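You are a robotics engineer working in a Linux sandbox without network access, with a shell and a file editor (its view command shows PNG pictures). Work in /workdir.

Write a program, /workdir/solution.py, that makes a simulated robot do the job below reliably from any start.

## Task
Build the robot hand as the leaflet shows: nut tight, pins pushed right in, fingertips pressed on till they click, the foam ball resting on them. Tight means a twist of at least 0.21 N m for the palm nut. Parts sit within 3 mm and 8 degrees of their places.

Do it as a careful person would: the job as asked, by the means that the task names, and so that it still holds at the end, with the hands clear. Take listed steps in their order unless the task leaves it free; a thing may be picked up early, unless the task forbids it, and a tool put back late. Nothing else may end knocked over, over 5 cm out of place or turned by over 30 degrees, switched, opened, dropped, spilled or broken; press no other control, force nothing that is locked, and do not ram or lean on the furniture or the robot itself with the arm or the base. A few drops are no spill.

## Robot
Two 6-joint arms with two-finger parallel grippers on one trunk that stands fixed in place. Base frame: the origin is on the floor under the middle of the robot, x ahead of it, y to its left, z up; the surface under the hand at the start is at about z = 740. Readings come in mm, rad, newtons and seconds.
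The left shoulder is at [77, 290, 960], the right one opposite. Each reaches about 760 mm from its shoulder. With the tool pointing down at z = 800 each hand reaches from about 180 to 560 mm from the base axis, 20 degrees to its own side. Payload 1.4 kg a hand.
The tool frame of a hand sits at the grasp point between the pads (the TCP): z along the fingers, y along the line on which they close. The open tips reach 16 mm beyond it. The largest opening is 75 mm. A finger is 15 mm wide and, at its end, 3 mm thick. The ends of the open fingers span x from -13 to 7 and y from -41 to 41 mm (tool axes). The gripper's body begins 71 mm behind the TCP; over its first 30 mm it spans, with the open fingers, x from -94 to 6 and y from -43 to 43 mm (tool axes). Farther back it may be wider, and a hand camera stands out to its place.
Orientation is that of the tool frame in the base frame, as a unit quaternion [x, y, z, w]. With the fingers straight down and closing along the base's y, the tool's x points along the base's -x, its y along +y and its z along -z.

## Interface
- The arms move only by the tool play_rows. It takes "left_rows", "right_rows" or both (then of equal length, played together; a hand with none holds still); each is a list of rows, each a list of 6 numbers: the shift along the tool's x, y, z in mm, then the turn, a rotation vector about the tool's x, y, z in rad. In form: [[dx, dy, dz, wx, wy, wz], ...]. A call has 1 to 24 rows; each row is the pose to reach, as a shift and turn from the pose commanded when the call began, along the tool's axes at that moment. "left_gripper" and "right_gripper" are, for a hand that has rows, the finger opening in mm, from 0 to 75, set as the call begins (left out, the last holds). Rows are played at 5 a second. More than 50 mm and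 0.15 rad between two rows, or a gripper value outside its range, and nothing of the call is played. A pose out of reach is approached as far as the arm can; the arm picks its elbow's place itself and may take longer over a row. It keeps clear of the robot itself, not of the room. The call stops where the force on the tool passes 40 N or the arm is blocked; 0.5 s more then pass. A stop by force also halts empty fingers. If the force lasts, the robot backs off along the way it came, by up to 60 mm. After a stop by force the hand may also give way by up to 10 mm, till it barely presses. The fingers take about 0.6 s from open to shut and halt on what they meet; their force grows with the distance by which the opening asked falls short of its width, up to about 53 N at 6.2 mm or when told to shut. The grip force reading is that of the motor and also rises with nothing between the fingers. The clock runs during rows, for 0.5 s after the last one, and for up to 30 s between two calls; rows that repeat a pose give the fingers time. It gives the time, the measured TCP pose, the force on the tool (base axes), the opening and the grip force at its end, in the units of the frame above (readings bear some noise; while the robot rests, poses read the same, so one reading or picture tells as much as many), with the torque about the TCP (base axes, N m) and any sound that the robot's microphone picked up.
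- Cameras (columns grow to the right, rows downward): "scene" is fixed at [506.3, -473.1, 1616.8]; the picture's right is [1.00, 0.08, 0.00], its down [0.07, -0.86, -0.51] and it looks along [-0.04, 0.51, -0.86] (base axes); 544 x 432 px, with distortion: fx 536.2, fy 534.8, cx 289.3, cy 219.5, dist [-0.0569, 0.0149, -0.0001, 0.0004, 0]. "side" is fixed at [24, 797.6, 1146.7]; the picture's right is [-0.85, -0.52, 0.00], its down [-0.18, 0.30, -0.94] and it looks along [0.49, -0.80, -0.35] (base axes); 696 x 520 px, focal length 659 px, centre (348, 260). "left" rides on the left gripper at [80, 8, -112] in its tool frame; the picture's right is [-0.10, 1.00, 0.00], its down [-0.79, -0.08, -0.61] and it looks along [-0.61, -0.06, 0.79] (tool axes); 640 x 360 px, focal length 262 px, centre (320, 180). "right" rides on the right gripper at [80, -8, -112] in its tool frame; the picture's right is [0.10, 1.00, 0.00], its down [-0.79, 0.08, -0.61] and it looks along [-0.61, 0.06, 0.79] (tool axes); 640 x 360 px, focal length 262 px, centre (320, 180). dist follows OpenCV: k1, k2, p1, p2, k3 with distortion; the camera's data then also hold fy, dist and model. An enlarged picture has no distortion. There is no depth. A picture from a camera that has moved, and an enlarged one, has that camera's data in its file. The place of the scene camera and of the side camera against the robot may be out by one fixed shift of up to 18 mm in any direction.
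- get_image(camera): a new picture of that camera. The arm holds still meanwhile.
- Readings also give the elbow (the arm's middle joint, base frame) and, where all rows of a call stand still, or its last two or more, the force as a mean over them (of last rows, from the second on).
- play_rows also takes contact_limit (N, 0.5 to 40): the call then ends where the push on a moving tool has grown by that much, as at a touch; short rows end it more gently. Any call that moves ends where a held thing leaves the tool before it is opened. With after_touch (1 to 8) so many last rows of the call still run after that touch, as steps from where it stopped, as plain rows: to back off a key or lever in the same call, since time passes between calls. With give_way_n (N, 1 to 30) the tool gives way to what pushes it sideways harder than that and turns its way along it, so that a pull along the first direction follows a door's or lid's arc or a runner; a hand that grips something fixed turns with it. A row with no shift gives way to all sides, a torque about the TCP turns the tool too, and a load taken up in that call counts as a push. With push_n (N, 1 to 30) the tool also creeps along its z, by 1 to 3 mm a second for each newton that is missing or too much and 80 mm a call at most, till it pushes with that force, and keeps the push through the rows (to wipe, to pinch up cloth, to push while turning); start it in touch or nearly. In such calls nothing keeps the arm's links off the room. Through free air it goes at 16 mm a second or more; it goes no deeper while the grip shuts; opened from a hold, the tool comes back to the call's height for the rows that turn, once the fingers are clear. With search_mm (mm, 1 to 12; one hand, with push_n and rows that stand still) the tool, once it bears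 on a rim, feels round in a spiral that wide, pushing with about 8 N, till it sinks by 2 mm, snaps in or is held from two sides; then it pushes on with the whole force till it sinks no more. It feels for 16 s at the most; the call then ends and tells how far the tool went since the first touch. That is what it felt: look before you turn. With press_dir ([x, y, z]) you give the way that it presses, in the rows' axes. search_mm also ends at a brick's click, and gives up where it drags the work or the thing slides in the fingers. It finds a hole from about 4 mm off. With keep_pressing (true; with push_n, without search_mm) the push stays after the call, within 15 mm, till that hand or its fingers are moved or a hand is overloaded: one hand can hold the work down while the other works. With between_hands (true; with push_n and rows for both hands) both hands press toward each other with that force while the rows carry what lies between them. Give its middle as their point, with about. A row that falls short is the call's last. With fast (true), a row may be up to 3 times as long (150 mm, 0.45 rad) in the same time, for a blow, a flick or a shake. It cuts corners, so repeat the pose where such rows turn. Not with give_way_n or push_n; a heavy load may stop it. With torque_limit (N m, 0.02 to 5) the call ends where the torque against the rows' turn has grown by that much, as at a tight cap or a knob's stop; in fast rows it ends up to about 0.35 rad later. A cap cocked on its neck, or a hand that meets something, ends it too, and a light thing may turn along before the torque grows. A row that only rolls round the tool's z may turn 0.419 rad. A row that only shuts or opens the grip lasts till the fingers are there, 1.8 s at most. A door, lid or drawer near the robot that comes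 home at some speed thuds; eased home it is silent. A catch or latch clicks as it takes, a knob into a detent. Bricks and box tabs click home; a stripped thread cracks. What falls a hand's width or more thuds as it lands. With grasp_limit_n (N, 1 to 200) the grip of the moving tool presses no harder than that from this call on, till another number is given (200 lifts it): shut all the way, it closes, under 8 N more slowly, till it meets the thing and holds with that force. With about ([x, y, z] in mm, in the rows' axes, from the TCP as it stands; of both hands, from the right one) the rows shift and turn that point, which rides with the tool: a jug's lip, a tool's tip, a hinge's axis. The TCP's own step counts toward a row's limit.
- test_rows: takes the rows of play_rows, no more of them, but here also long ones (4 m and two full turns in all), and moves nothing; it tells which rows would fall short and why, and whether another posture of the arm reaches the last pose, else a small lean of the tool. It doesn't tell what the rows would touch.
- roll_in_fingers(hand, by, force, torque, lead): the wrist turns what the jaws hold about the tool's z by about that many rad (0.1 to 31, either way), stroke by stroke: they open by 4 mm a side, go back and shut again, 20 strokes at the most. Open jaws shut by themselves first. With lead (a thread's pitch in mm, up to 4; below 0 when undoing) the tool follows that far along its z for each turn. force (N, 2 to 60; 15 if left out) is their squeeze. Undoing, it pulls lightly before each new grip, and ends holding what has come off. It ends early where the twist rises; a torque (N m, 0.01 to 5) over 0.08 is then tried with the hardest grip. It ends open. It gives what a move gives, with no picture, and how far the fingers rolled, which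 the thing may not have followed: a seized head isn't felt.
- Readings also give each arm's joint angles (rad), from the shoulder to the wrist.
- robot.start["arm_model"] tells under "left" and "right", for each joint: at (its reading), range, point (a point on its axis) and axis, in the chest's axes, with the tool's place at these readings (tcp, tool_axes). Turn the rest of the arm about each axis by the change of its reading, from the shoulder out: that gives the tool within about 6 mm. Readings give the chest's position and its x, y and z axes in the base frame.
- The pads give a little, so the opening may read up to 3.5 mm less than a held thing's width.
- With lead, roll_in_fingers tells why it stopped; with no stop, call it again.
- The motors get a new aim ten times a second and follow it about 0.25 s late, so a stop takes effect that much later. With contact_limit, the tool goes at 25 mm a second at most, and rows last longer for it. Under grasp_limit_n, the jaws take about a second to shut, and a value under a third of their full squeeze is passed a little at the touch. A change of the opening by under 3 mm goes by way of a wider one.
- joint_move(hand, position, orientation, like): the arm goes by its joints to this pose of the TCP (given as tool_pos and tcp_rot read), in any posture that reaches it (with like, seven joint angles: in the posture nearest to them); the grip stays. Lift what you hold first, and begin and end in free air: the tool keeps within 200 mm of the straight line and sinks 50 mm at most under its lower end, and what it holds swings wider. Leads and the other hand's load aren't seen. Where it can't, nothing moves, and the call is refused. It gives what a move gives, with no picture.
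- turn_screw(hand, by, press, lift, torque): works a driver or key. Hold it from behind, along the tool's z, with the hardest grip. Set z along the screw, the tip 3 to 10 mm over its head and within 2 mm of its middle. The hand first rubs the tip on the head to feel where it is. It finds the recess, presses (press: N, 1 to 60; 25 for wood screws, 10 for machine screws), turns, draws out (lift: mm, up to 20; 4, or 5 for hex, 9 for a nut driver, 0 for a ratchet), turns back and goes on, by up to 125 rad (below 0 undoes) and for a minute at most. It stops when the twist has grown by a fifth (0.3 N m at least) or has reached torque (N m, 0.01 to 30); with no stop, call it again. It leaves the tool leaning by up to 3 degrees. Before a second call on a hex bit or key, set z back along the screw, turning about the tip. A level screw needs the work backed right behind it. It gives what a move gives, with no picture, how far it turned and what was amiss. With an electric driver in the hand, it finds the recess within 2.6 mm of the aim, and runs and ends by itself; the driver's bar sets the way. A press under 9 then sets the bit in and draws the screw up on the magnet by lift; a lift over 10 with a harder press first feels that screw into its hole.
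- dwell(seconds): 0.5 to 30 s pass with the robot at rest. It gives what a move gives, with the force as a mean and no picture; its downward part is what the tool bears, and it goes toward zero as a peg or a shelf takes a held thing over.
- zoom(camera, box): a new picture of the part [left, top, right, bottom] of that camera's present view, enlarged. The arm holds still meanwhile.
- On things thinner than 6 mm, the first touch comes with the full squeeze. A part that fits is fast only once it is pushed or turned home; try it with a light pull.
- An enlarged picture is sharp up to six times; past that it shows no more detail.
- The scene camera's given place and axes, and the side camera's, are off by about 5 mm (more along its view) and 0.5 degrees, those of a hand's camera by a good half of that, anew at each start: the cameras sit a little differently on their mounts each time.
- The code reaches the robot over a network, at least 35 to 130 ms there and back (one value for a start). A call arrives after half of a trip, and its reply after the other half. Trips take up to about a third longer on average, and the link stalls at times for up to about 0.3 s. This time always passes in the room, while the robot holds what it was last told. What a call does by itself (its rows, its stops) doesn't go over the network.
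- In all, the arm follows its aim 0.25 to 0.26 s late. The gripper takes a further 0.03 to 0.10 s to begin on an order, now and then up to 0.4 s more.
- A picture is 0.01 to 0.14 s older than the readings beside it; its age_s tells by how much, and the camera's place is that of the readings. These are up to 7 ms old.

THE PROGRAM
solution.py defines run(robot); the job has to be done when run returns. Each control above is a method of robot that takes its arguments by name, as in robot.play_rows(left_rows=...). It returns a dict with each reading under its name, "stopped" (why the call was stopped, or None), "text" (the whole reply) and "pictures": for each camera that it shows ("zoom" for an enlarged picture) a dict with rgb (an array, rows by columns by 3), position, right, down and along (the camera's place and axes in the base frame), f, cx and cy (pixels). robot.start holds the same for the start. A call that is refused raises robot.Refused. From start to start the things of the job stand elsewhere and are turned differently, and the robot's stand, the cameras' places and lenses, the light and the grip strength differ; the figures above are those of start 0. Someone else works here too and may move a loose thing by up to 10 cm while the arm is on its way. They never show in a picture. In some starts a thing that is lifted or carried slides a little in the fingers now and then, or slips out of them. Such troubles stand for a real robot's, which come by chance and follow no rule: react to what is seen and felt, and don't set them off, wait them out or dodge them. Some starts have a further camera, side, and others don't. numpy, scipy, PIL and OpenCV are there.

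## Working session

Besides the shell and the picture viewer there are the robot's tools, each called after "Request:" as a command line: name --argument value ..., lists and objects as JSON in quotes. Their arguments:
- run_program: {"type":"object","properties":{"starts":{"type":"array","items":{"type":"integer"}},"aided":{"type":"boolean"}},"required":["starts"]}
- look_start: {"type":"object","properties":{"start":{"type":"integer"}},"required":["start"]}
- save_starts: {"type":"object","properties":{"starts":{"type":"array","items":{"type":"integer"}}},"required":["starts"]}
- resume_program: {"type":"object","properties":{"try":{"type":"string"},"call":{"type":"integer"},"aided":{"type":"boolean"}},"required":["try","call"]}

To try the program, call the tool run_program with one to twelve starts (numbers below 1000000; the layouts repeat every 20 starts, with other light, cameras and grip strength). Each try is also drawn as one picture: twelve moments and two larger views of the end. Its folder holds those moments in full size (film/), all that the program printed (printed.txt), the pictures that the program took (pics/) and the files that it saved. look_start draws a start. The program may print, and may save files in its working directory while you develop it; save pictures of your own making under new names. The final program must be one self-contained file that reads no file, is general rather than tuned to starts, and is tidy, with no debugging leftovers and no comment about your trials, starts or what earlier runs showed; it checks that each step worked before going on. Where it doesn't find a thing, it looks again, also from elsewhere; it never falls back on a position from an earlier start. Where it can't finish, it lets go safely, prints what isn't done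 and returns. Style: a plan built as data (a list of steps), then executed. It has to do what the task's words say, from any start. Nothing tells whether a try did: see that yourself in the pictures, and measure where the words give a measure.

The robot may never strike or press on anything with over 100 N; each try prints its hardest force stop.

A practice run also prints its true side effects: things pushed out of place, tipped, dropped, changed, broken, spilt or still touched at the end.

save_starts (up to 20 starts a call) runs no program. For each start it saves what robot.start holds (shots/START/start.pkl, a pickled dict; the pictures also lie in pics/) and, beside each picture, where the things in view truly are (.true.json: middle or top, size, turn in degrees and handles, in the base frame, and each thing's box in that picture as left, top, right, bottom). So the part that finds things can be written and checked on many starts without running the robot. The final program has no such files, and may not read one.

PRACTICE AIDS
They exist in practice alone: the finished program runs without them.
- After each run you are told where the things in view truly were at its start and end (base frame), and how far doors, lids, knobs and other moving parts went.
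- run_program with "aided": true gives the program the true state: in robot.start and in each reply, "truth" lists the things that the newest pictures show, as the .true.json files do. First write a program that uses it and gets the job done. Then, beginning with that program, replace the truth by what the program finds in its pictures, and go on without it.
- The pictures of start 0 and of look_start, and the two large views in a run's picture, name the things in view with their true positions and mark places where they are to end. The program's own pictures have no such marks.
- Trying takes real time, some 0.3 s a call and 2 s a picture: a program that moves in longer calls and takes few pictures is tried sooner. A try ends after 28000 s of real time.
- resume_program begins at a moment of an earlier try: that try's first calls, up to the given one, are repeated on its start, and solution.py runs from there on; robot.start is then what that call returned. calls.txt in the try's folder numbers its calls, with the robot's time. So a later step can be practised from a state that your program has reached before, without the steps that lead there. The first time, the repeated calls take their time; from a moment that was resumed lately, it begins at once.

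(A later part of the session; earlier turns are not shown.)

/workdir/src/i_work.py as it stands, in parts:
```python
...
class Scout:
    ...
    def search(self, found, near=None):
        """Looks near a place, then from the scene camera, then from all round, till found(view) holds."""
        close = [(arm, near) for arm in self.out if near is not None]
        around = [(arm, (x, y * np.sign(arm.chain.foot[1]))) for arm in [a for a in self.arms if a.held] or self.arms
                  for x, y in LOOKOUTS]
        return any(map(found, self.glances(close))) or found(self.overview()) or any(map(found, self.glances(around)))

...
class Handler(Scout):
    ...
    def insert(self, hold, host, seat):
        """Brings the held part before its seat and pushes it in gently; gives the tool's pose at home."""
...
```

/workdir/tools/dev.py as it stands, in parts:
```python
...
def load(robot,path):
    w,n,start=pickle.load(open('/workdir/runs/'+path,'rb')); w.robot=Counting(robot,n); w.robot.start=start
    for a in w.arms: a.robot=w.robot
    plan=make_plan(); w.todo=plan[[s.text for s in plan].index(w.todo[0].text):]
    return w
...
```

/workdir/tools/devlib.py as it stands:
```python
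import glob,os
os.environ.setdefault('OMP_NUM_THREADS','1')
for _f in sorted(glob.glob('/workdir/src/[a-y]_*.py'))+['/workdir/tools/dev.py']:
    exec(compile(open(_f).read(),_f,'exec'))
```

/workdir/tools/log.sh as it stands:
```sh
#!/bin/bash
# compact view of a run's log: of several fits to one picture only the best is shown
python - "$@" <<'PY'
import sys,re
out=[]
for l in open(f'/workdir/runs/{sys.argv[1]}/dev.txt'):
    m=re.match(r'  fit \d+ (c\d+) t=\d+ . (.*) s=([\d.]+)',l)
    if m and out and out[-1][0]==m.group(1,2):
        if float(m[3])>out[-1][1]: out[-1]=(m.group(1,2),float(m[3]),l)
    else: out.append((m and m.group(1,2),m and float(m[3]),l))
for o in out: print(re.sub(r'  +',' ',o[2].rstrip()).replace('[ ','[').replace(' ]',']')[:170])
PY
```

Request:
run_program --starts '[24,29,32,33,34,35,36,37,38,39]'

```text
start 24: the program ran to its end; ended at 1299 s after 903 calls; force stops 0; side effects: none; picture: runs/022_start24/film.png
truly, at the start (base frame, mm): wrist base middle [353.0, 124.0, 787.0], turned 102.0 degrees; palm plate middle [491.0, 371.0, 755.0], turned 117.0 degrees; finger motor middle [416.0, 241.0, 764.0], turned 164.0 degrees; robot finger middle [562.0, -21.0, 795.0], turned 11.0 degrees; knuckle pin middle [320.0, 9.0, 748.0], turned -76.0 degrees; finger motor middle [296.0, 371.0, 764.0], turned -61.0 degrees; robot finger middle [573.0, -80.0, 795.0], turned 11.0 degrees; knuckle pin middle [379.0, -36.0, 748.0], turned -89.0 degrees; finger motor middle [612.0, 396.0, 764.0], turned -89.0 degrees; robot finger middle [584.0, -139.0, 795.0], turned 11.0 degrees; knuckle pin middle [345.0, -98.0, 748.0], turned -94.0 degrees; small foam ball middle [479.0, -163.0, 765.0], turned 101.0 degrees;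 fingertip middle [475.0, 87.0, 750.0], turned 110.0 degrees; fingertip middle [456.0, -17.0, 750.0], turned -66.0 degrees; fingertip middle [492.0, -77.0, 750.0], turned 79.0 degrees; palm nut middle [507.0, 184.0, 747.0], turned 173.0 degrees
truly, at the end (base frame, mm): wrist base middle [354.0, 54.0, 787.0], turned 141.0 degrees; palm plate middle [350.0, 63.0, 827.0], turned 21.0 degrees; finger motor middle [340.0, 36.0, 794.0], turned 69.0 degrees; robot finger middle [327.0, 20.0, 867.0], turned -129.0 degrees; knuckle pin middle [405.0, 35.0, 833.0], turned -9.0 degrees; finger motor middle [377.0, 50.0, 794.0], turned -93.0 degrees; robot finger middle [396.0, 46.0, 867.0], turned -9.0 degrees; knuckle pin middle [344.0, 106.0, 832.0], turned 110.0 degrees; finger motor middle [346.0, 75.0, 794.0], turned -163.0 degrees; robot finger middle [339.0, 93.0, 867.0], turned 111.0 degrees; knuckle pin middle [313.0, 19.0, 832.0], turned -132.0 degrees; small foam ball middle [354.0, 53.0, 946.0], turned 134.0 degrees; fingertip middle [348.0, 70.0, 915.0], turned 90.0 degrees; fingertip middle [371.0, 50.0, 915.0], turned -86.0 degrees; fingertip middle [343.0, 40.0, 915.0], turned 129.0 degrees; palm nut middle [354.0, 54.0, 827.0], turned 59.0 degrees
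put the third fingertip on the third finger: the fingertip does not go in
built

start 29: the program ran to its end; ended at 533 s after 318 calls; force stops 0; side effects: none; picture: runs/022_start29/film.png
truly, at the start (base frame, mm): wrist base middle [339.0, 145.0, 787.0], turned 147.0 degrees; palm plate middle [386.0, 508.0, 755.0], turned 149.0 degrees; finger motor middle [486.0, 97.0, 764.0], turned 39.0 degrees; robot finger middle [569.0, 37.0, 795.0], turned -1.0 degrees; knuckle pin middle [373.0, 28.0, 748.0], turned -101.0 degrees; finger motor middle [597.0, 144.0, 764.0], turned -131.0 degrees; robot finger middle [568.0, -23.0, 795.0], turned -1.0 degrees; knuckle pin middle [326.0, -21.0, 748.0], turned -121.0 degrees; finger motor middle [496.0, 297.0, 764.0], turned -61.0 degrees; robot finger middle [567.0, -83.0, 795.0], turned -1.0 degrees; knuckle pin middle [374.0, -108.0, 748.0], turned -101.0 degrees; small foam ball middle [422.0, -287.0, 765.0], turned -38.0 degrees; fingertip middle [508.0, 144.0, 750.0], turned -98.0 degrees; fingertip middle [441.0, -12.0, 750.0], turned -75.0 degrees; fingertip middle [489.0, -45.0, 750.0], turned -164.0 degrees; palm nut middle [521.0, 195.0, 747.0], turned 28.0 degrees
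truly, at the end (base frame, mm): wrist base middle [332.0, 147.0, 787.0], turned -154.0 degrees; palm plate middle [386.0, 508.0, 755.0], turned 149.0 degrees; finger motor middle [343.0, 126.0, 794.0], turned -68.0 degrees; robot finger middle [569.0, 37.0, 795.0], turned -1.0 degrees; knuckle pin middle [441.0, 593.0, 748.0], turned -60.0 degrees; finger motor middle [597.0, 144.0, 764.0], turned -131.0 degrees; robot finger middle [568.0, -23.0, 795.0], turned -1.0 degrees; knuckle pin middle [326.0, -21.0, 748.0], turned -121.0 degrees; finger motor middle [520.0, 559.0, 764.0], turned -31.0 degrees; robot finger middle [567.0, -83.0, 795.0], turned -1.0 degrees; knuckle pin middle [374.0, -108.0, 748.0], turned -101.0 degrees; small foam ball middle [422.0, -287.0, 765.0], turned -38.0 degrees; fingertip middle [508.0, 144.0, 750.0], turned -98.0 degrees; fingertip middle [441.0, -12.0, 750.0], turned -75.0 degrees; fingertip middle [489.0, -45.0, 750.0], turned -164.0 degrees; palm nut middle [510.0, 469.0, 747.0], turned 73.0 degrees
put the first motor on the wrist base: the motor does not go in
put the second motor on the wrist base: no grasp takes the motor to its place
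put the second motor on the wrist base: no grasp takes the motor to its place
put the second motor on the wrist base: no grasp takes the motor to its place
put the second motor on the wrist base: no grasp takes the motor to its place
put the second motor on the wrist base: no grasp takes the motor to its place
put the second motor on the wrist base: no grasp takes the motor to its place
put the second motor on the wrist base: no grasp takes the motor to its place
FAILED at put the second motor on the wrist base

start 32: the program ran to its end; ended at 784 s after 496 calls; force stops 0; side effects: bh finger is still touched; picture: runs/022_start32/film.png
truly, at the start (base frame, mm): wrist base middle [493.0, 264.0, 787.0], turned -113.0 degrees; palm plate middle [296.0, 351.0, 755.0], turned 173.0 degrees; finger motor middle [260.0, 206.0, 764.0], turned -29.0 degrees; robot finger middle [524.0, -31.0, 795.0], turned 9.0 degrees; knuckle pin middle [234.0, 57.0, 748.0], turned -127.0 degrees; finger motor middle [476.0, 457.0, 764.0], turned 106.0 degrees; robot finger middle [534.0, -90.0, 795.0], turned 9.0 degrees; knuckle pin middle [417.0, -27.0, 748.0], turned -96.0 degrees; finger motor middle [327.0, 517.0, 764.0], turned -19.0 degrees; robot finger middle [544.0, -149.0, 795.0], turned 9.0 degrees; knuckle pin middle [254.0, -33.0, 748.0], turned -60.0 degrees; small foam ball middle [492.0, -254.0, 765.0], turned 153.0 degrees; fingertip middle [345.0, 25.0, 750.0], turned 47.0 degrees; fingertip middle [435.0, 66.0, 750.0], turned -4.0 degrees; fingertip middle [409.0, -112.0, 750.0], turned 174.0 degrees; palm nut middle [412.0, 586.0, 747.0], turned -15.0 degrees
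truly, at the end (base frame, mm): wrist base middle [322.0, 69.0, 787.0], turned -163.0 degrees; palm plate middle [312.0, 71.0, 827.0], turned 77.0 degrees; finger motor middle [338.0, 86.0, 794.0], turned 31.0 degrees; robot finger middle [524.0, -31.0, 795.0], turned 9.0 degrees; knuckle pin middle [384.0, 302.0, 748.0], turned -90.0 degrees; finger motor middle [328.0, 47.0, 794.0], turned 27.0 degrees; robot finger middle [534.0, -90.0, 795.0], turned 9.0 degrees; knuckle pin middle [593.0, 305.0, 748.0], turned -90.0 degrees; finger motor middle [299.0, 74.0, 794.0], turned -73.0 degrees; robot finger middle [85.0, -534.0, 1007.0], turned -80.0 degrees; knuckle pin middle [362.0, -74.0, 748.0], turned -60.0 degrees; small foam ball middle [492.0, -254.0, 765.0], turned 153.0 degrees; fingertip middle [405.0, 197.0, 750.0], turned 77.0 degrees; fingertip middle [435.0, 66.0, 750.0], turned -4.0 degrees; fingertip middle [409.0, -112.0, 750.0], turned 174.0 degrees; palm nut middle [322.0, 69.0, 827.0], turned -122.0 degrees
put the first finger on the palm plate: the finger does not go in
put the first finger on the palm plate: no way to put the finger aside
put the first finger on the palm plate: no way to put the finger aside
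put the first finger on the palm plate: no way to put the finger aside
put the first finger on the palm plate: no way to put the finger aside
put the first finger on the palm plate: no way to put the finger aside
put the first finger on the palm plate: no way to put the finger aside
FAILED at put the first finger on the palm plate

start 33: the program ran to its end; ended at 1362 s after 966 calls; force stops 0; side effects: none; picture: runs/022_start33/film.png
truly, at the start (base frame, mm): wrist base middle [502.0, 104.0, 787.0], turned 2.0 degrees; palm plate middle [273.0, 260.0, 755.0], turned 15.0 degrees; finger motor middle [437.0, 227.0, 764.0], turned 17.0 degrees; robot finger middle [482.0, -40.0, 795.0], turned 31.0 degrees; knuckle pin middle [343.0, 145.0, 748.0], turned -118.0 degrees; finger motor middle [370.0, 520.0, 764.0], turned -54.0 degrees; robot finger middle [513.0, -91.0, 795.0], turned 31.0 degrees; knuckle pin middle [254.0, 12.0, 748.0], turned -120.0 degrees; finger motor middle [434.0, 334.0, 764.0], turned -161.0 degrees; robot finger middle [544.0, -143.0, 795.0], turned 31.0 degrees; knuckle pin middle [240.0, -96.0, 748.0], turned -82.0 degrees; small foam ball middle [432.0, -243.0, 765.0], turned -133.0 degrees; fingertip middle [406.0, 120.0, 750.0], turned 85.0 degrees; fingertip middle [405.0, 42.0, 750.0], turned 68.0 degrees; fingertip middle [401.0, -108.0, 750.0], turned -89.0 degrees; palm nut middle [537.0, 575.0, 747.0], turned 170.0 degrees
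truly, at the end (base frame, mm): wrist base middle [313.0, -13.0, 787.0], turned -49.0 degrees; palm plate middle [322.0, -7.0, 827.0], turned -49.0 degrees; finger motor middle [331.0, 2.0, 794.0], turned 48.0 degrees; robot finger middle [274.0, 1.0, 867.0], turned 161.0 degrees; knuckle pin middle [314.0, -67.0, 833.0], turned -79.0 degrees; finger motor middle [292.0, -5.0, 794.0], turned 109.0 degrees; robot finger middle [322.0, -55.0, 867.0], turned -79.0 degrees; knuckle pin middle [361.0, 14.0, 832.0], turned 42.0 degrees; finger motor middle [318.0, -35.0, 794.0], turned 129.0 degrees; robot finger middle [346.0, 15.0, 867.0], turned 41.0 degrees; knuckle pin middle [267.0, 13.0, 832.0], turned -18.0 degrees; small foam ball middle [314.0, -13.0, 946.0], turned -98.0 degrees; fingertip middle [297.0, -8.0, 915.0], turned 72.0 degrees; fingertip middle [327.0, -2.0, 915.0], turned 131.0 degrees; fingertip middle [317.0, -30.0, 916.0], turned -7.0 degrees; palm nut middle [313.0, -13.0, 827.0], turned 144.0 degrees
put the third motor on the wrist base: the left arm stopped in row 3 (left hand): the held thing left the tool; the commanded pose is now the measured one
put the palm nut on the palm plate: the palm nut does not come up
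put the palm nut on the palm plate: the palm nut does not come up
put the palm nut on the palm plate: the palm nut does not come up
put the third finger on the palm plate: the finger does not come up
put the first pin on the palm plate: the right arm stopped in row 10 (right hand): the held thing left the tool; the commanded pose is now the measured one
put the third pin on the palm plate: the left arm fell short
built

start 34: the program ran to its end; ended at 1312 s after 884 calls; force stops 0; side effects: none; picture: runs/022_start34/film.png
truly, at the start (base frame, mm): wrist base middle [363.0, 145.0, 787.0], turned 104.0 degrees; palm plate middle [560.0, 486.0, 755.0], turned 95.0 degrees; finger motor middle [423.0, 366.0, 764.0], turned 37.0 degrees; robot finger middle [544.0, 82.0, 795.0], turned 24.0 degrees; knuckle pin middle [336.0, 24.0, 748.0], turned -72.0 degrees; finger motor middle [321.0, 433.0, 764.0], turned -163.0 degrees; robot finger middle [568.0, 27.0, 795.0], turned 24.0 degrees; knuckle pin middle [408.0, 21.0, 748.0], turned -107.0 degrees; finger motor middle [402.0, 461.0, 764.0], turned -170.0 degrees; robot finger middle [593.0, -28.0, 795.0], turned 24.0 degrees; knuckle pin middle [317.0, -88.0, 748.0], turned -66.0 degrees; small foam ball middle [350.0, -274.0, 765.0], turned 68.0 degrees; fingertip middle [469.0, -6.0, 750.0], turned -109.0 degrees; fingertip middle [422.0, -39.0, 750.0], turned -101.0 degrees; fingertip middle [481.0, -124.0, 750.0], turned -32.0 degrees; palm nut middle [505.0, 304.0, 747.0], turned 147.0 degrees
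truly, at the end (base frame, mm): wrist base middle [351.0, 121.0, 787.0], turned 133.0 degrees; palm plate middle [349.0, 131.0, 827.0], turned 13.0 degrees; finger motor middle [373.0, 114.0, 794.0], turned 2.0 degrees; robot finger middle [320.0, 92.0, 867.0], turned -137.0 degrees; knuckle pin middle [399.0, 97.0, 833.0], turned -16.0 degrees; finger motor middle [334.0, 106.0, 794.0], turned 49.0 degrees; robot finger middle [392.0, 109.0, 867.0], turned -17.0 degrees; knuckle pin middle [305.0, 91.0, 832.0], turned -136.0 degrees; finger motor middle [346.0, 143.0, 794.0], turned 96.0 degrees; robot finger middle [341.0, 162.0, 867.0], turned 103.0 degrees; knuckle pin middle [348.0, 174.0, 832.0], turned 101.0 degrees; small foam ball middle [350.0, 121.0, 945.0], turned 51.0 degrees; fingertip middle [368.0, 116.0, 915.0], turned -105.0 degrees; fingertip middle [347.0, 138.0, 915.0], turned -128.0 degrees; fingertip middle [338.0, 109.0, 915.0], turned 12.0 degrees; palm nut middle [351.0, 121.0, 827.0], turned 140.0 degrees
stand the wrist base within reach: the pin is not where it was
put the first motor on the wrist base: the left arm stopped in row 9 (left hand): the held thing left the tool; the commanded pose is now the measured one
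put the second motor on the wrist base: the motor does not go in
put the third finger on the palm plate: the finger does not come up
put the third finger on the palm plate: the finger does not come up
built

start 35: the program ran to its end; ended at 1187 s after 835 calls; force stops 0; side effects: bh finger is still touched; picture: runs/022_start35/film.png
truly, at the start (base frame, mm): wrist base middle [504.0, 109.0, 787.0], turned 5.0 degrees; palm plate middle [397.0, 320.0, 755.0], turned -180.0 degrees; finger motor middle [586.0, 434.0, 764.0], turned 79.0 degrees; robot finger middle [546.0, -89.0, 795.0], turned -23.0 degrees; knuckle pin middle [283.0, 7.0, 748.0], turned -59.0 degrees; finger motor middle [362.0, 442.0, 764.0], turned -80.0 degrees; robot finger middle [522.0, -145.0, 795.0], turned -23.0 degrees; knuckle pin middle [323.0, -86.0, 748.0], turned -79.0 degrees; finger motor middle [497.0, 209.0, 764.0], turned 67.0 degrees; robot finger middle [499.0, -200.0, 795.0], turned -23.0 degrees; knuckle pin middle [347.0, -22.0, 748.0], turned -100.0 degrees; small foam ball middle [356.0, -333.0, 765.0], turned -24.0 degrees; fingertip middle [534.0, 4.0, 750.0], turned 91.0 degrees; fingertip middle [497.0, 3.0, 750.0], turned -109.0 degrees; fingertip middle [399.0, -29.0, 750.0], turned -53.0 degrees; palm nut middle [463.0, 493.0, 747.0], turned -75.0 degrees
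truly, at the end (base frame, mm): wrist base middle [298.0, 28.0, 787.0], turned -37.0 degrees; palm plate middle [288.0, 29.0, 827.0], turned 82.0 degrees; finger motor middle [306.0, 7.0, 794.0], turned 5.0 degrees; robot finger middle [546.0, -89.0, 795.0], turned -23.0 degrees; knuckle pin middle [300.0, -146.0, 748.0], turned -59.0 degrees; finger motor middle [312.0, 46.0, 794.0], turned -62.0 degrees; robot finger middle [89.0, -545.0, 1010.0], turned -80.0 degrees; knuckle pin middle [449.0, -270.0, 748.0], turned -90.0 degrees; finger motor middle [275.0, 31.0, 794.0], turned 146.0 degrees; robot finger middle [329.0, 171.0, 756.0], turned 180.0 degrees; knuckle pin middle [465.0, 298.0, 748.0], turned -89.0 degrees; small foam ball middle [356.0, -333.0, 765.0], turned -24.0 degrees; fingertip middle [534.0, 4.0, 750.0], turned 91.0 degrees; fingertip middle [497.0, 3.0, 750.0], turned -109.0 degrees; fingertip middle [399.0, -29.0, 750.0], turned -53.0 degrees; palm nut middle [298.0, 28.0, 827.0], turned -167.0 degrees
put the second motor on the wrist base: the motor is not where it was
put the third motor on the wrist base: the left arm fell short
put the first finger on the palm plate: the finger does not sit right in the jaws
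put the first finger on the palm plate: the finger is not where it was
put the first finger on the palm plate: not to be found: finger
put the first finger on the palm plate: not to be found: finger
put the first finger on the palm plate: not to be found: finger
put the first finger on the palm plate: not to be found: finger
put the first finger on the palm plate: the finger does not go in
FAILED at put the first finger on the palm plate

start 36: the program ran to its end; ended at 1004 s after 736 calls; force stops 0; side effects: none; picture: runs/022_start36/film.png
truly, at the start (base frame, mm): wrist base middle [345.0, 163.0, 787.0], turned -72.0 degrees; palm plate middle [441.0, 337.0, 755.0], turned 84.0 degrees; finger motor middle [597.0, 221.0, 764.0], turned -175.0 degrees; robot finger middle [587.0, 0.0, 795.0], turned -9.0 degrees; knuckle pin middle [317.0, 31.0, 748.0], turned -81.0 degrees; finger motor middle [325.0, 368.0, 764.0], turned 51.0 degrees; robot finger middle [578.0, -59.0, 795.0], turned -9.0 degrees; knuckle pin middle [427.0, -75.0, 748.0], turned -96.0 degrees; finger motor middle [524.0, 131.0, 764.0], turned 78.0 degrees; robot finger middle [568.0, -118.0, 795.0], turned -9.0 degrees; knuckle pin middle [335.0, -18.0, 748.0], turned -115.0 degrees; small foam ball middle [479.0, -151.0, 766.0], turned -96.0 degrees; fingertip middle [432.0, 27.0, 750.0], turned 174.0 degrees; fingertip middle [481.0, 77.0, 750.0], turned -74.0 degrees; fingertip middle [442.0, -6.0, 750.0], turned 88.0 degrees; palm nut middle [542.0, 451.0, 747.0], turned 39.0 degrees
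truly, at the end (base frame, mm): wrist base middle [350.0, 111.0, 787.0], turned -102.0 degrees; palm plate middle [347.0, 120.0, 827.0], turned 18.0 degrees; finger motor middle [343.0, 133.0, 794.0], turned 123.0 degrees; robot finger middle [322.0, 79.0, 867.0], turned -132.0 degrees; knuckle pin middle [324.0, -180.0, 748.0], turned -59.0 degrees; finger motor middle [334.0, 94.0, 794.0], turned 61.0 degrees; robot finger middle [296.0, 234.0, 756.0], turned 60.0 degrees; knuckle pin middle [427.0, -75.0, 748.0], turned -96.0 degrees; finger motor middle [372.0, 106.0, 794.0], turned 70.0 degrees; robot finger middle [392.0, 102.0, 867.0], turned -12.0 degrees; knuckle pin middle [335.0, -18.0, 748.0], turned -115.0 degrees; small foam ball middle [479.0, -151.0, 766.0], turned -96.0 degrees; fingertip middle [432.0, 27.0, 750.0], turned 174.0 degrees; fingertip middle [481.0, 77.0, 750.0], turned -74.0 degrees; fingertip middle [442.0, -6.0, 750.0], turned 88.0 degrees; palm nut middle [350.0, 111.0, 827.0], turned -88.0 degrees
put the first finger on the palm plate: the finger does not come up
put the third finger on the palm plate: the hand that is being built is not where it was
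put the third finger on the palm plate: the finger is not where it was
put the third finger on the palm plate: not to be found: finger
put the third finger on the palm plate: not to be found: finger
put the third finger on the palm plate: not to be found: finger
put the third finger on the palm plate: not to be found: finger
put the third finger on the palm plate: not to be found: finger
FAILED at put the third finger on the palm plate

start 37: the program ran to its end; ended at 567 s after 420 calls; force stops 0; side effects: none; picture: runs/022_start37/film.png
truly, at the start (base frame, mm): wrist base middle [516.0, -12.0, 787.0], turned 176.0 degrees; palm plate middle [336.0, 208.0, 755.0], turned -105.0 degrees; finger motor middle [549.0, 288.0, 764.0], turned 38.0 degrees; robot finger middle [545.0, -149.0, 795.0], turned -10.0 degrees; knuckle pin middle [350.0, -18.0, 748.0], turned -89.0 degrees; finger motor middle [538.0, 214.0, 764.0], turned -2.0 degrees; robot finger middle [535.0, -209.0, 795.0], turned -10.0 degrees; knuckle pin middle [379.0, -157.0, 748.0], turned -59.0 degrees; finger motor middle [636.0, 194.0, 764.0], turned 14.0 degrees; robot finger middle [525.0, -268.0, 795.0], turned -10.0 degrees; knuckle pin middle [284.0, -122.0, 748.0], turned -104.0 degrees; small foam ball middle [296.0, -384.0, 765.0], turned 116.0 degrees; fingertip middle [419.0, -92.0, 750.0], turned 175.0 degrees; fingertip middle [450.0, -162.0, 750.0], turned -67.0 degrees; fingertip middle [364.0, -240.0, 750.0], turned -97.0 degrees; palm nut middle [620.0, 93.0, 747.0], turned 25.0 degrees
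truly, at the end (base frame, mm): wrist base middle [324.0, -5.0, 787.0], turned -164.0 degrees; palm plate middle [327.0, -15.0, 827.0], turned -165.0 degrees; finger motor middle [340.0, 12.0, 794.0], turned -74.0 degrees; robot finger middle [545.0, -149.0, 795.0], turned -10.0 degrees; knuckle pin middle [304.0, -273.0, 748.0], turned -90.0 degrees; finger motor middle [302.0, 1.0, 794.0], turned 2.0 degrees; robot finger middle [535.0, -209.0, 795.0], turned -10.0 degrees; knuckle pin middle [379.0, -157.0, 748.0], turned -59.0 degrees; finger motor middle [330.0, -27.0, 794.0], turned -43.0 degrees; robot finger middle [525.0, -268.0, 795.0], turned -10.0 degrees; knuckle pin middle [284.0, -122.0, 748.0], turned -104.0 degrees; small foam ball middle [296.0, -384.0, 765.0], turned 116.0 degrees; fingertip middle [419.0, -92.0, 750.0], turned 175.0 degrees; fingertip middle [450.0, -162.0, 750.0], turned -67.0 degrees; fingertip middle [364.0, -240.0, 750.0], turned -97.0 degrees; palm nut middle [614.0, 34.0, 747.0], turned 16.0 degrees
put the first motor on the wrist base: the motor does not go in
put the third motor on the wrist base: the motor does not come up
put the third motor on the wrist base: the motor does not come up
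put the palm nut on the palm plate: the palm nut is not where it was
put the palm nut on the palm plate: the palm nut does not come up
put the palm nut on the palm plate: the palm nut does not come up
put the palm nut on the palm plate: the palm nut does not come up
put the palm nut on the palm plate: the palm nut does not come up
put the palm nut on the palm plate: the palm nut does not come up
put the palm nut on the palm plate: the palm nut does not come up
FAILED at put the palm nut on the palm plate

start 38: the program ran to its end; ended at 1234 s after 815 calls; force stops 0; side effects: none; picture: runs/022_start38/film.png
truly, at the start (base frame, mm): wrist base middle [380.0, 134.0, 787.0], turned 153.0 degrees; palm plate middle [502.0, 345.0, 755.0], turned -137.0 degrees; finger motor middle [627.0, 322.0, 764.0], turned -85.0 degrees; robot finger middle [560.0, -41.0, 795.0], turned 14.0 degrees; knuckle pin middle [347.0, 12.0, 748.0], turned -98.0 degrees; finger motor middle [524.0, 111.0, 764.0], turned 86.0 degrees; robot finger middle [574.0, -100.0, 795.0], turned 14.0 degrees; knuckle pin middle [413.0, -34.0, 748.0], turned -72.0 degrees; finger motor middle [572.0, 206.0, 764.0], turned -84.0 degrees; robot finger middle [588.0, -158.0, 795.0], turned 14.0 degrees; knuckle pin middle [387.0, -144.0, 748.0], turned -119.0 degrees; small foam ball middle [556.0, -300.0, 765.0], turned -113.0 degrees; fingertip middle [601.0, 35.0, 750.0], turned -29.0 degrees; fingertip middle [418.0, -88.0, 750.0], turned -110.0 degrees; fingertip middle [498.0, -161.0, 750.0], turned 125.0 degrees; palm nut middle [370.0, 368.0, 747.0], turned -55.0 degrees
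truly, at the end (base frame, mm): wrist base middle [365.0, 76.0, 787.0], turned 131.0 degrees; palm plate middle [356.0, 69.0, 827.0], turned 131.0 degrees; finger motor middle [360.0, 99.0, 794.0], turned -158.0 degrees; robot finger middle [333.0, 48.0, 867.0], turned -139.0 degrees; knuckle pin middle [411.0, 49.0, 832.0], turned -21.0 degrees; finger motor middle [386.0, 69.0, 794.0], turned 72.0 degrees; robot finger middle [357.0, 117.0, 867.0], turned 101.0 degrees; knuckle pin middle [364.0, 130.0, 833.0], turned 102.0 degrees; finger motor middle [347.0, 61.0, 794.0], turned 66.0 degrees; robot finger middle [404.0, 62.0, 867.0], turned -19.0 degrees; knuckle pin middle [318.0, 48.0, 832.0], turned -137.0 degrees; small foam ball middle [364.0, 76.0, 946.0], turned -57.0 degrees; fingertip middle [381.0, 70.0, 916.0], turned -19.0 degrees; fingertip middle [361.0, 92.0, 915.0], turned -161.0 degrees; fingertip middle [352.0, 64.0, 915.0], turned 163.0 degrees; palm nut middle [365.0, 76.0, 827.0], turned -146.0 degrees
built

start 39: the program ran to its end; ended at 713 s after 646 calls; force stops 0; side effects: bh nut on the floor; picture: runs/022_start39/film.png
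truly, at the start (base frame, mm): wrist base middle [371.0, 275.0, 787.0], turned 157.0 degrees; palm plate middle [283.0, 476.0, 755.0], turned -168.0 degrees; finger motor middle [270.0, 142.0, 764.0], turned 171.0 degrees; robot finger middle [479.0, -10.0, 795.0], turned 1.0 degrees; knuckle pin middle [358.0, 108.0, 748.0], turned -86.0 degrees; finger motor middle [549.0, 167.0, 764.0], turned 86.0 degrees; robot finger middle [480.0, -70.0, 795.0], turned 1.0 degrees; knuckle pin middle [211.0, 40.0, 748.0], turned -88.0 degrees; finger motor middle [547.0, 227.0, 764.0], turned 171.0 degrees; robot finger middle [482.0, -129.0, 795.0], turned 1.0 degrees; knuckle pin middle [275.0, 22.0, 748.0], turned -108.0 degrees; small foam ball middle [374.0, -200.0, 765.0], turned -37.0 degrees; fingertip middle [448.0, 136.0, 750.0], turned 133.0 degrees; fingertip middle [439.0, 96.0, 750.0], turned -98.0 degrees; fingertip middle [345.0, 6.0, 750.0], turned 122.0 degrees; palm nut middle [449.0, 558.0, 747.0], turned -122.0 degrees
truly, at the end (base frame, mm): wrist base middle [315.0, 106.0, 787.0], turned 87.0 degrees; palm plate middle [305.0, 106.0, 827.0], turned 87.0 degrees; finger motor middle [326.0, 86.0, 794.0], turned 158.0 degrees; robot finger middle [479.0, -10.0, 795.0], turned 1.0 degrees; knuckle pin middle [498.0, 298.0, 748.0], turned -90.0 degrees; finger motor middle [328.0, 126.0, 794.0], turned -104.0 degrees; robot finger middle [480.0, -70.0, 795.0], turned 1.0 degrees; knuckle pin middle [229.0, 318.0, 748.0], turned -90.0 degrees; finger motor middle [292.0, 107.0, 794.0], turned 175.0 degrees; robot finger middle [482.0, -129.0, 795.0], turned 1.0 degrees; knuckle pin middle [251.0, -37.0, 748.0], turned -150.0 degrees; small foam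 ball middle [374.0, -200.0, 765.0], turned -37.0 degrees; fingertip middle [448.0, 136.0, 750.0], turned 133.0 degrees; fingertip middle [439.0, 96.0, 750.0], turned -98.0 degrees; fingertip middle [345.0, 6.0, 750.0], turned 122.0 degrees; palm nut middle [-2147.0, 341.0, 14.0], turned -171.0 degrees
put the third motor on the wrist base: the motor is not where it was
put the palm nut on the palm plate: the left arm stopped in row 14 (left hand): the held thing left the tool; the commanded pose is now the measured one
put the palm nut on the palm plate: not to be found: palm nut
put the palm nut on the palm plate: not to be found: palm nut
put the palm nut on the palm plate: not to be found: palm nut
put the palm nut on the palm plate: not to be found: palm nut
put the palm nut on the palm plate: not to be found: palm nut
put the palm nut on the palm plate: not to be found: palm nut
FAILED at put the palm nut on the palm plate
```

View /workdir/runs/022_start38/film.png

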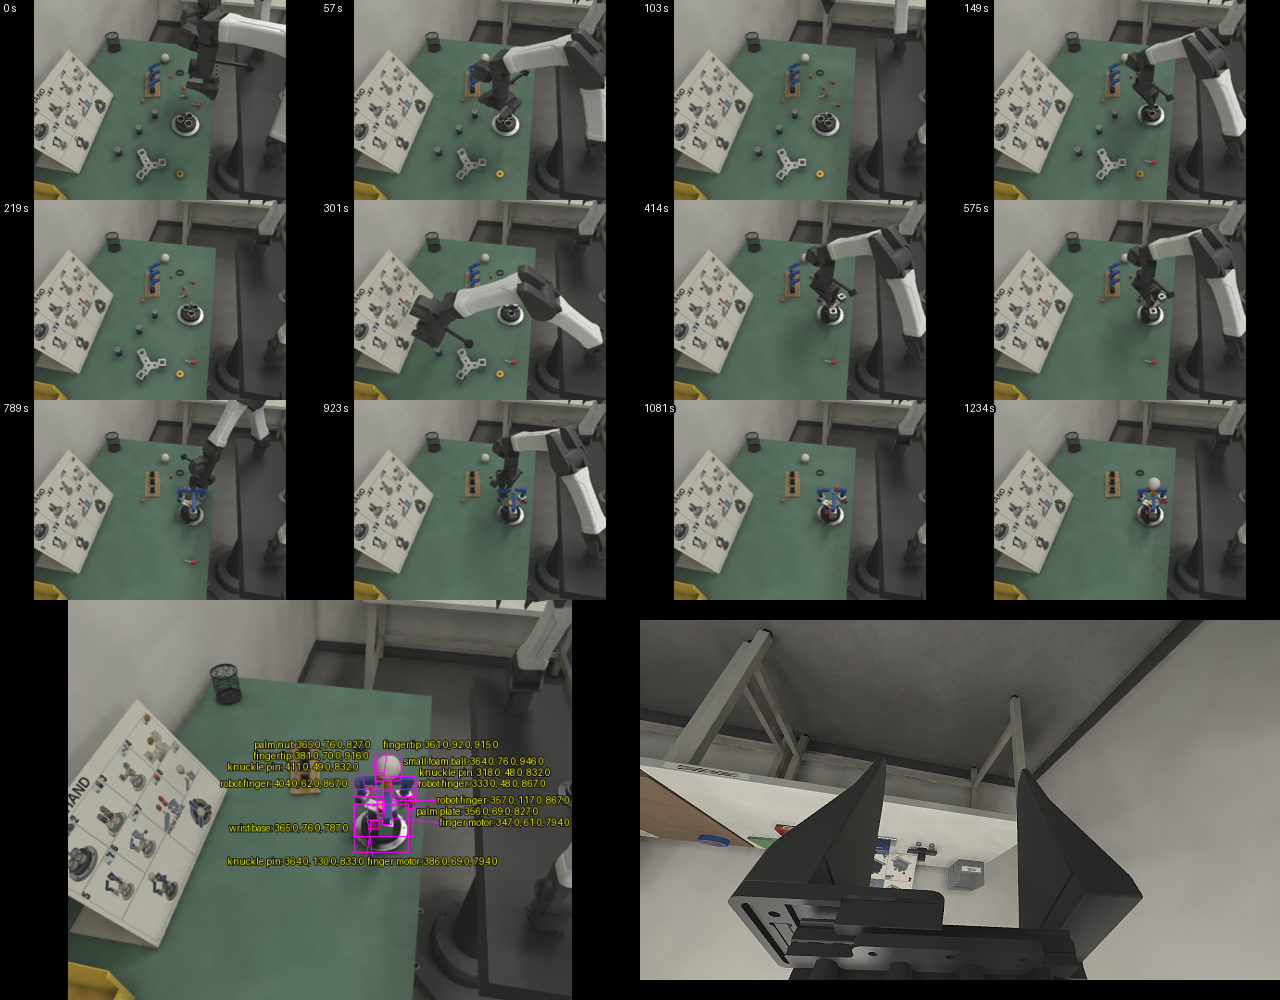

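```bash
cd /workdir && python - <<'EOF'
import sys,re; sys.path.insert(0,'tools')
from devlib import *
for k in (24,29,32,33,34,35,36,37,38,39):
    n=re.search(r'after count the parts.* (\d+)\n',open(f'runs/022_start{k}/dev.txt').read())[1]
    w=pickle.load(open(f'runs/022_start{k}/state_{n}.pkl','rb'))[0]; pickle.dump(w.bench,open(f'v/bench_{k%20}.pkl','wb'))
EOF
grep -h 'press.*False' runs/022*/dev.txt | wc -l; for k in 24 29 32 33 34 35 36 37 38 39; do echo "-- $k"; tools/log.sh 022_start$k | grep -B2 'press.*False' | grep -v '^--' | sed 's/ t=[0-9]* / /; s/ r=\[[^]]*\]//' | cut -c1-105 | head -${N:-9}; done
```

```text
26
-- 24
 fit 291 c583 r pin* s=0.59 n=183 d=[-0. 1.5 0.3] z=92.2 tilt=[-44.7 35.9]
 fit 293 c584 r palm plate+6 s=0.61 n=27 d=[-0.2 0.1 0.6] z=71.7 tilt=[-0.2 0.1]
 press c593 aim 23 False at 24.7 side=[1.5 1.9 2.] push 2.8 F=[-1.7, 2.4, 0.5]
 fit 349 c693 l fingertip* s=0.92 n=41 d=[0.4 -0.1 -0.1] z=185.0 tilt=[-0. -1.4]
 fit 350 c694 l finger s=0.63 n=187 d=[0.9 -0.1 -0.5] z=77.8 tilt=[1. -2.6]
 press c703 aim 4 False at 10.1 side=[1.7 -0.6 -0.1] push 4.0 F=[-0.6, -0.5, 6.1]
 fit 353 c709 l fingertip* s=0.93 n=40 d=[0.6 0.2 -0.1] z=184.8 tilt=[0.1 -2.2]
 fit 354 c710 l finger s=0.64 n=183 d=[0.9 -0.1 -0.5] z=78.3 tilt=[1. -2.6]
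 press c719 aim 4 False at 9.3 side=[1.1 -0.8 -0.1] push 4.0 F=[-0.4, 0.1, 6.0]
-- 29
 fit 99 c250 l wrist base s=0.69 n=352 d=[-1. -1.6 -0.2] z=1.6 tilt=[0.1 -0.2]
 press c253 aim 12 True at 9.5 side=[-0.6 -1.9 -0.] push 2.0 F=[0.7, -0.5, 0.6]
 press c258 aim 0 False at 7.5 side=[-0.3 -2. -0.] push 4.0 F=[-0.3, -1.6, 6.4]
 fit 104 c265 l wrist base s=0.70 n=365 d=[0.6 1. -0.1] z=2.1 tilt=[0. -0.1]
 press c269 aim 12 True at 8.2 side=[0.3 -0.7 -0.] push 2.0 F=[-0.9, -0.4, 1.7]
 press c274 aim 0 False at 6.5 side=[-0.2 -1.4 -0.] push 4.0 F=[-1.1, -1.5, 6.6]
-- 32
 fit 196 c449 r finger* s=0.66 n=353 d=[0.6 1.8 0.4] z=116.0 tilt=[0.4 0.3]
 fit 197 c450 r palm plate+5 s=0.81 n=214 d=[-0. -0.2 -0.8] z=70.7 tilt=[0.3 0.4]
 press c459 aim 19 False at 22.5 side=[-0.9 0.4 0.] push 4.0 F=[0.6, 0.2, 4.8]
 fit 200 c466 r finger* s=0.66 n=353 d=[0.9 1.6 0.4] z=115.1 tilt=[0.6 0.8]
 fit 201 c467 r palm plate+5 s=0.81 n=240 d=[1.2 -0.6 -0.7] z=70.5 tilt=[0.3 0.4]
 press c474 aim 19 False at 22.3 side=[0.2 0.2 -0.] push 4.0 F=[0.5, 0.1, 5.0]
 fit 204 c482 r finger* s=0.66 n=353 d=[1.3 1.4 0.7] z=116.9 tilt=[0.4 0.2]
 fit 205 c483 r palm plate+5 s=0.80 n=215 d=[0. 0.2 -0.6] z=70.7 tilt=[0.3 0.3]
 press c492 aim 19 False at 22.4 side=[0.4 1.4 -0.] push 4.0 F=[0.4, -0.7, 4.7]
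-- 33
 fit 374 c876 r fingertip* s=0.94 n=38 d=[1.1 -0.3 -0.4] z=186.1 tilt=[0.8 1.2]
 fit 375 c877 r finger s=0.70 n=181 d=[0.2 0.2 0.] z=78.9 tilt=[0.2 1.5]
 press c886 aim 4 False at 8.1 side=[0.9 1.3 -0.] push 4.0 F=[-1.3, -0.2, 6.2]
-- 34
 fit 110 c190 l motor* s=0.78 n=278 d=[-0.1 0.2 0.] z=59.2 tilt=[0.2 -0.]
 fit 111 c191 l wrist base+1 s=0.69 n=272 d=[0.4 0.1 0.2] z=0.3 tilt=[-0.1 0.1]
 press c200 aim 12 False at 16.6 side=[-3.6 1.6 -0.] push 4.0 F=[-1.5, 1.3, 9.9]
 fit 114 c208 l motor* s=0.78 n=278 d=[-0.5 0.1 0.3] z=59.1 tilt=[0.2 -0.3]
 fit 115 c209 l wrist base+1 s=0.70 n=267 d=[0.1 0.3 0.2] z=0.5 tilt=[-0.1 0.1]
 press c218 aim 12 False at 15.8 side=[-4.8 2.1 -0.] push 4.0 F=[-1.1, 0.5, 12.5]
 fit 118 c226 l motor* s=0.75 n=279 d=[-0.3 0.4 0.1] z=59.9 tilt=[-0.1 0.4]
 fit 119 c227 l wrist base+1 s=0.69 n=273 d=[0.3 0.9 -0.2] z=0.2 tilt=[-0. 0.1]
 press c236 aim 12 False at 17.0 side=[-1.9 3. -0.] push 4.0 F=[0.3, -0.7, 8.9]
-- 35
 fit 206 c491 r finger* s=0.61 n=322 d=[0.3 0.7 2.5] z=116.9 tilt=[1.2 0.2]
 fit 207 c492 r palm plate+5 s=0.81 n=189 d=[0. -0.2 -1.1] z=70.3 tilt=[-0. 0.2]
 press c501 aim 19 False at 28.5 side=[-0.7 0.5 -0.] push 4.0 F=[-1.5, 0.1, 9.3]
 fit 213 c510 r palm plate+5 s=0.84 n=157 d=[0.4 0.2 -0.7] z=70.4 tilt=[0. 0.3]
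 press c517 aim 19 True at 19.9 side=[1.5 0.6 -0.] push 2.0 F=[0.4, -1.2, 0.4]
 press c522 aim 0 False at 14.9 side=[1.3 -0.1 0.] push 4.0 F=[-0.3, -1.2, 9.4]
 fit 225 c786 r finger* s=0.56 n=354 d=[-0.3 0.9 1.8] z=116.0 tilt=[1.6 0.2]
 fit 227 c787 r palm plate+5 s=0.80 n=219 d=[1.5 -1.1 -0.5] z=70.4 tilt=[0.1 0.2]
 press c796 aim 19 False at 27.8 side=[0.2 -0.3 0.] push 4.0 F=[0.3, 0.4, 7.9]
-- 36
-- 37
 fit 86 c131 l motor* s=0.79 n=278 d=[0.2 -0. -0.4] z=60.3 tilt=[-0.3 0.1]
 fit 87 c132 l wrist base s=0.73 n=330 d=[-0.3 0.2 -0.] z=0.2 tilt=[0.3 0.4]
 press c141 aim 12 False at 16.0 side=[-1.4 0.9 -0.] push 4.0 F=[-2.4, 3.1, 7.6]
 fit 90 c149 l motor* s=0.78 n=278 d=[0.3 -0.1 0.1] z=57.9 tilt=[0.4 0.2]
 fit 91 c150 l wrist base s=0.72 n=319 d=[0.2 0.3 -0.1] z=0.5 tilt=[0.2 0.4]
 press c159 aim 12 False at 16.4 side=[-2.2 2.9 -0.] push 4.0 F=[-0.5, 0.9, 8.2]
 fit 94 c164 l motor* s=0.79 n=278 d=[0.5 -0.2 -0.1] z=60.2 tilt=[-0.1 -0.]
 fit 95 c165 l wrist base s=0.72 n=329 d=[0.2 0.4 -0.4] z=0.2 tilt=[0.2 0.4]
 press c171 aim 12 False at 17.2 side=[-0.5 1.6 -0.] push 4.0 F=[0.3, -0.2, 8.5]
-- 38
 fit 368 c722 l fingertip* s=0.94 n=44 d=[-0.4 -0. 0.1] z=185.6 tilt=[-1.5 0.7]
 fit 369 c723 l finger s=0.62 n=404 d=[1.9 0. 0.] z=76.7 tilt=[0.7 0.1]
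 press c730 aim 4 False at 8.5 side=[-0.6 -0.9 0.] push 4.0 F=[0.2, 0.2, 4.0]
-- 39
 fit 131 c259 l motor* s=0.74 n=275 d=[-0.2 -0.5 0.5] z=64.4 tilt=[-0.9 0.3]
 fit 132 c260 l wrist base+2 s=0.14 n=260 d=[0.3 0.9 -1.2] z=3.4 tilt=[-1.2 0.3]
 press c269 aim 12 False at 13.5 side=[0.2 0.2 0.] push 4.0 F=[-0.3, 1.5, 8.8]
```

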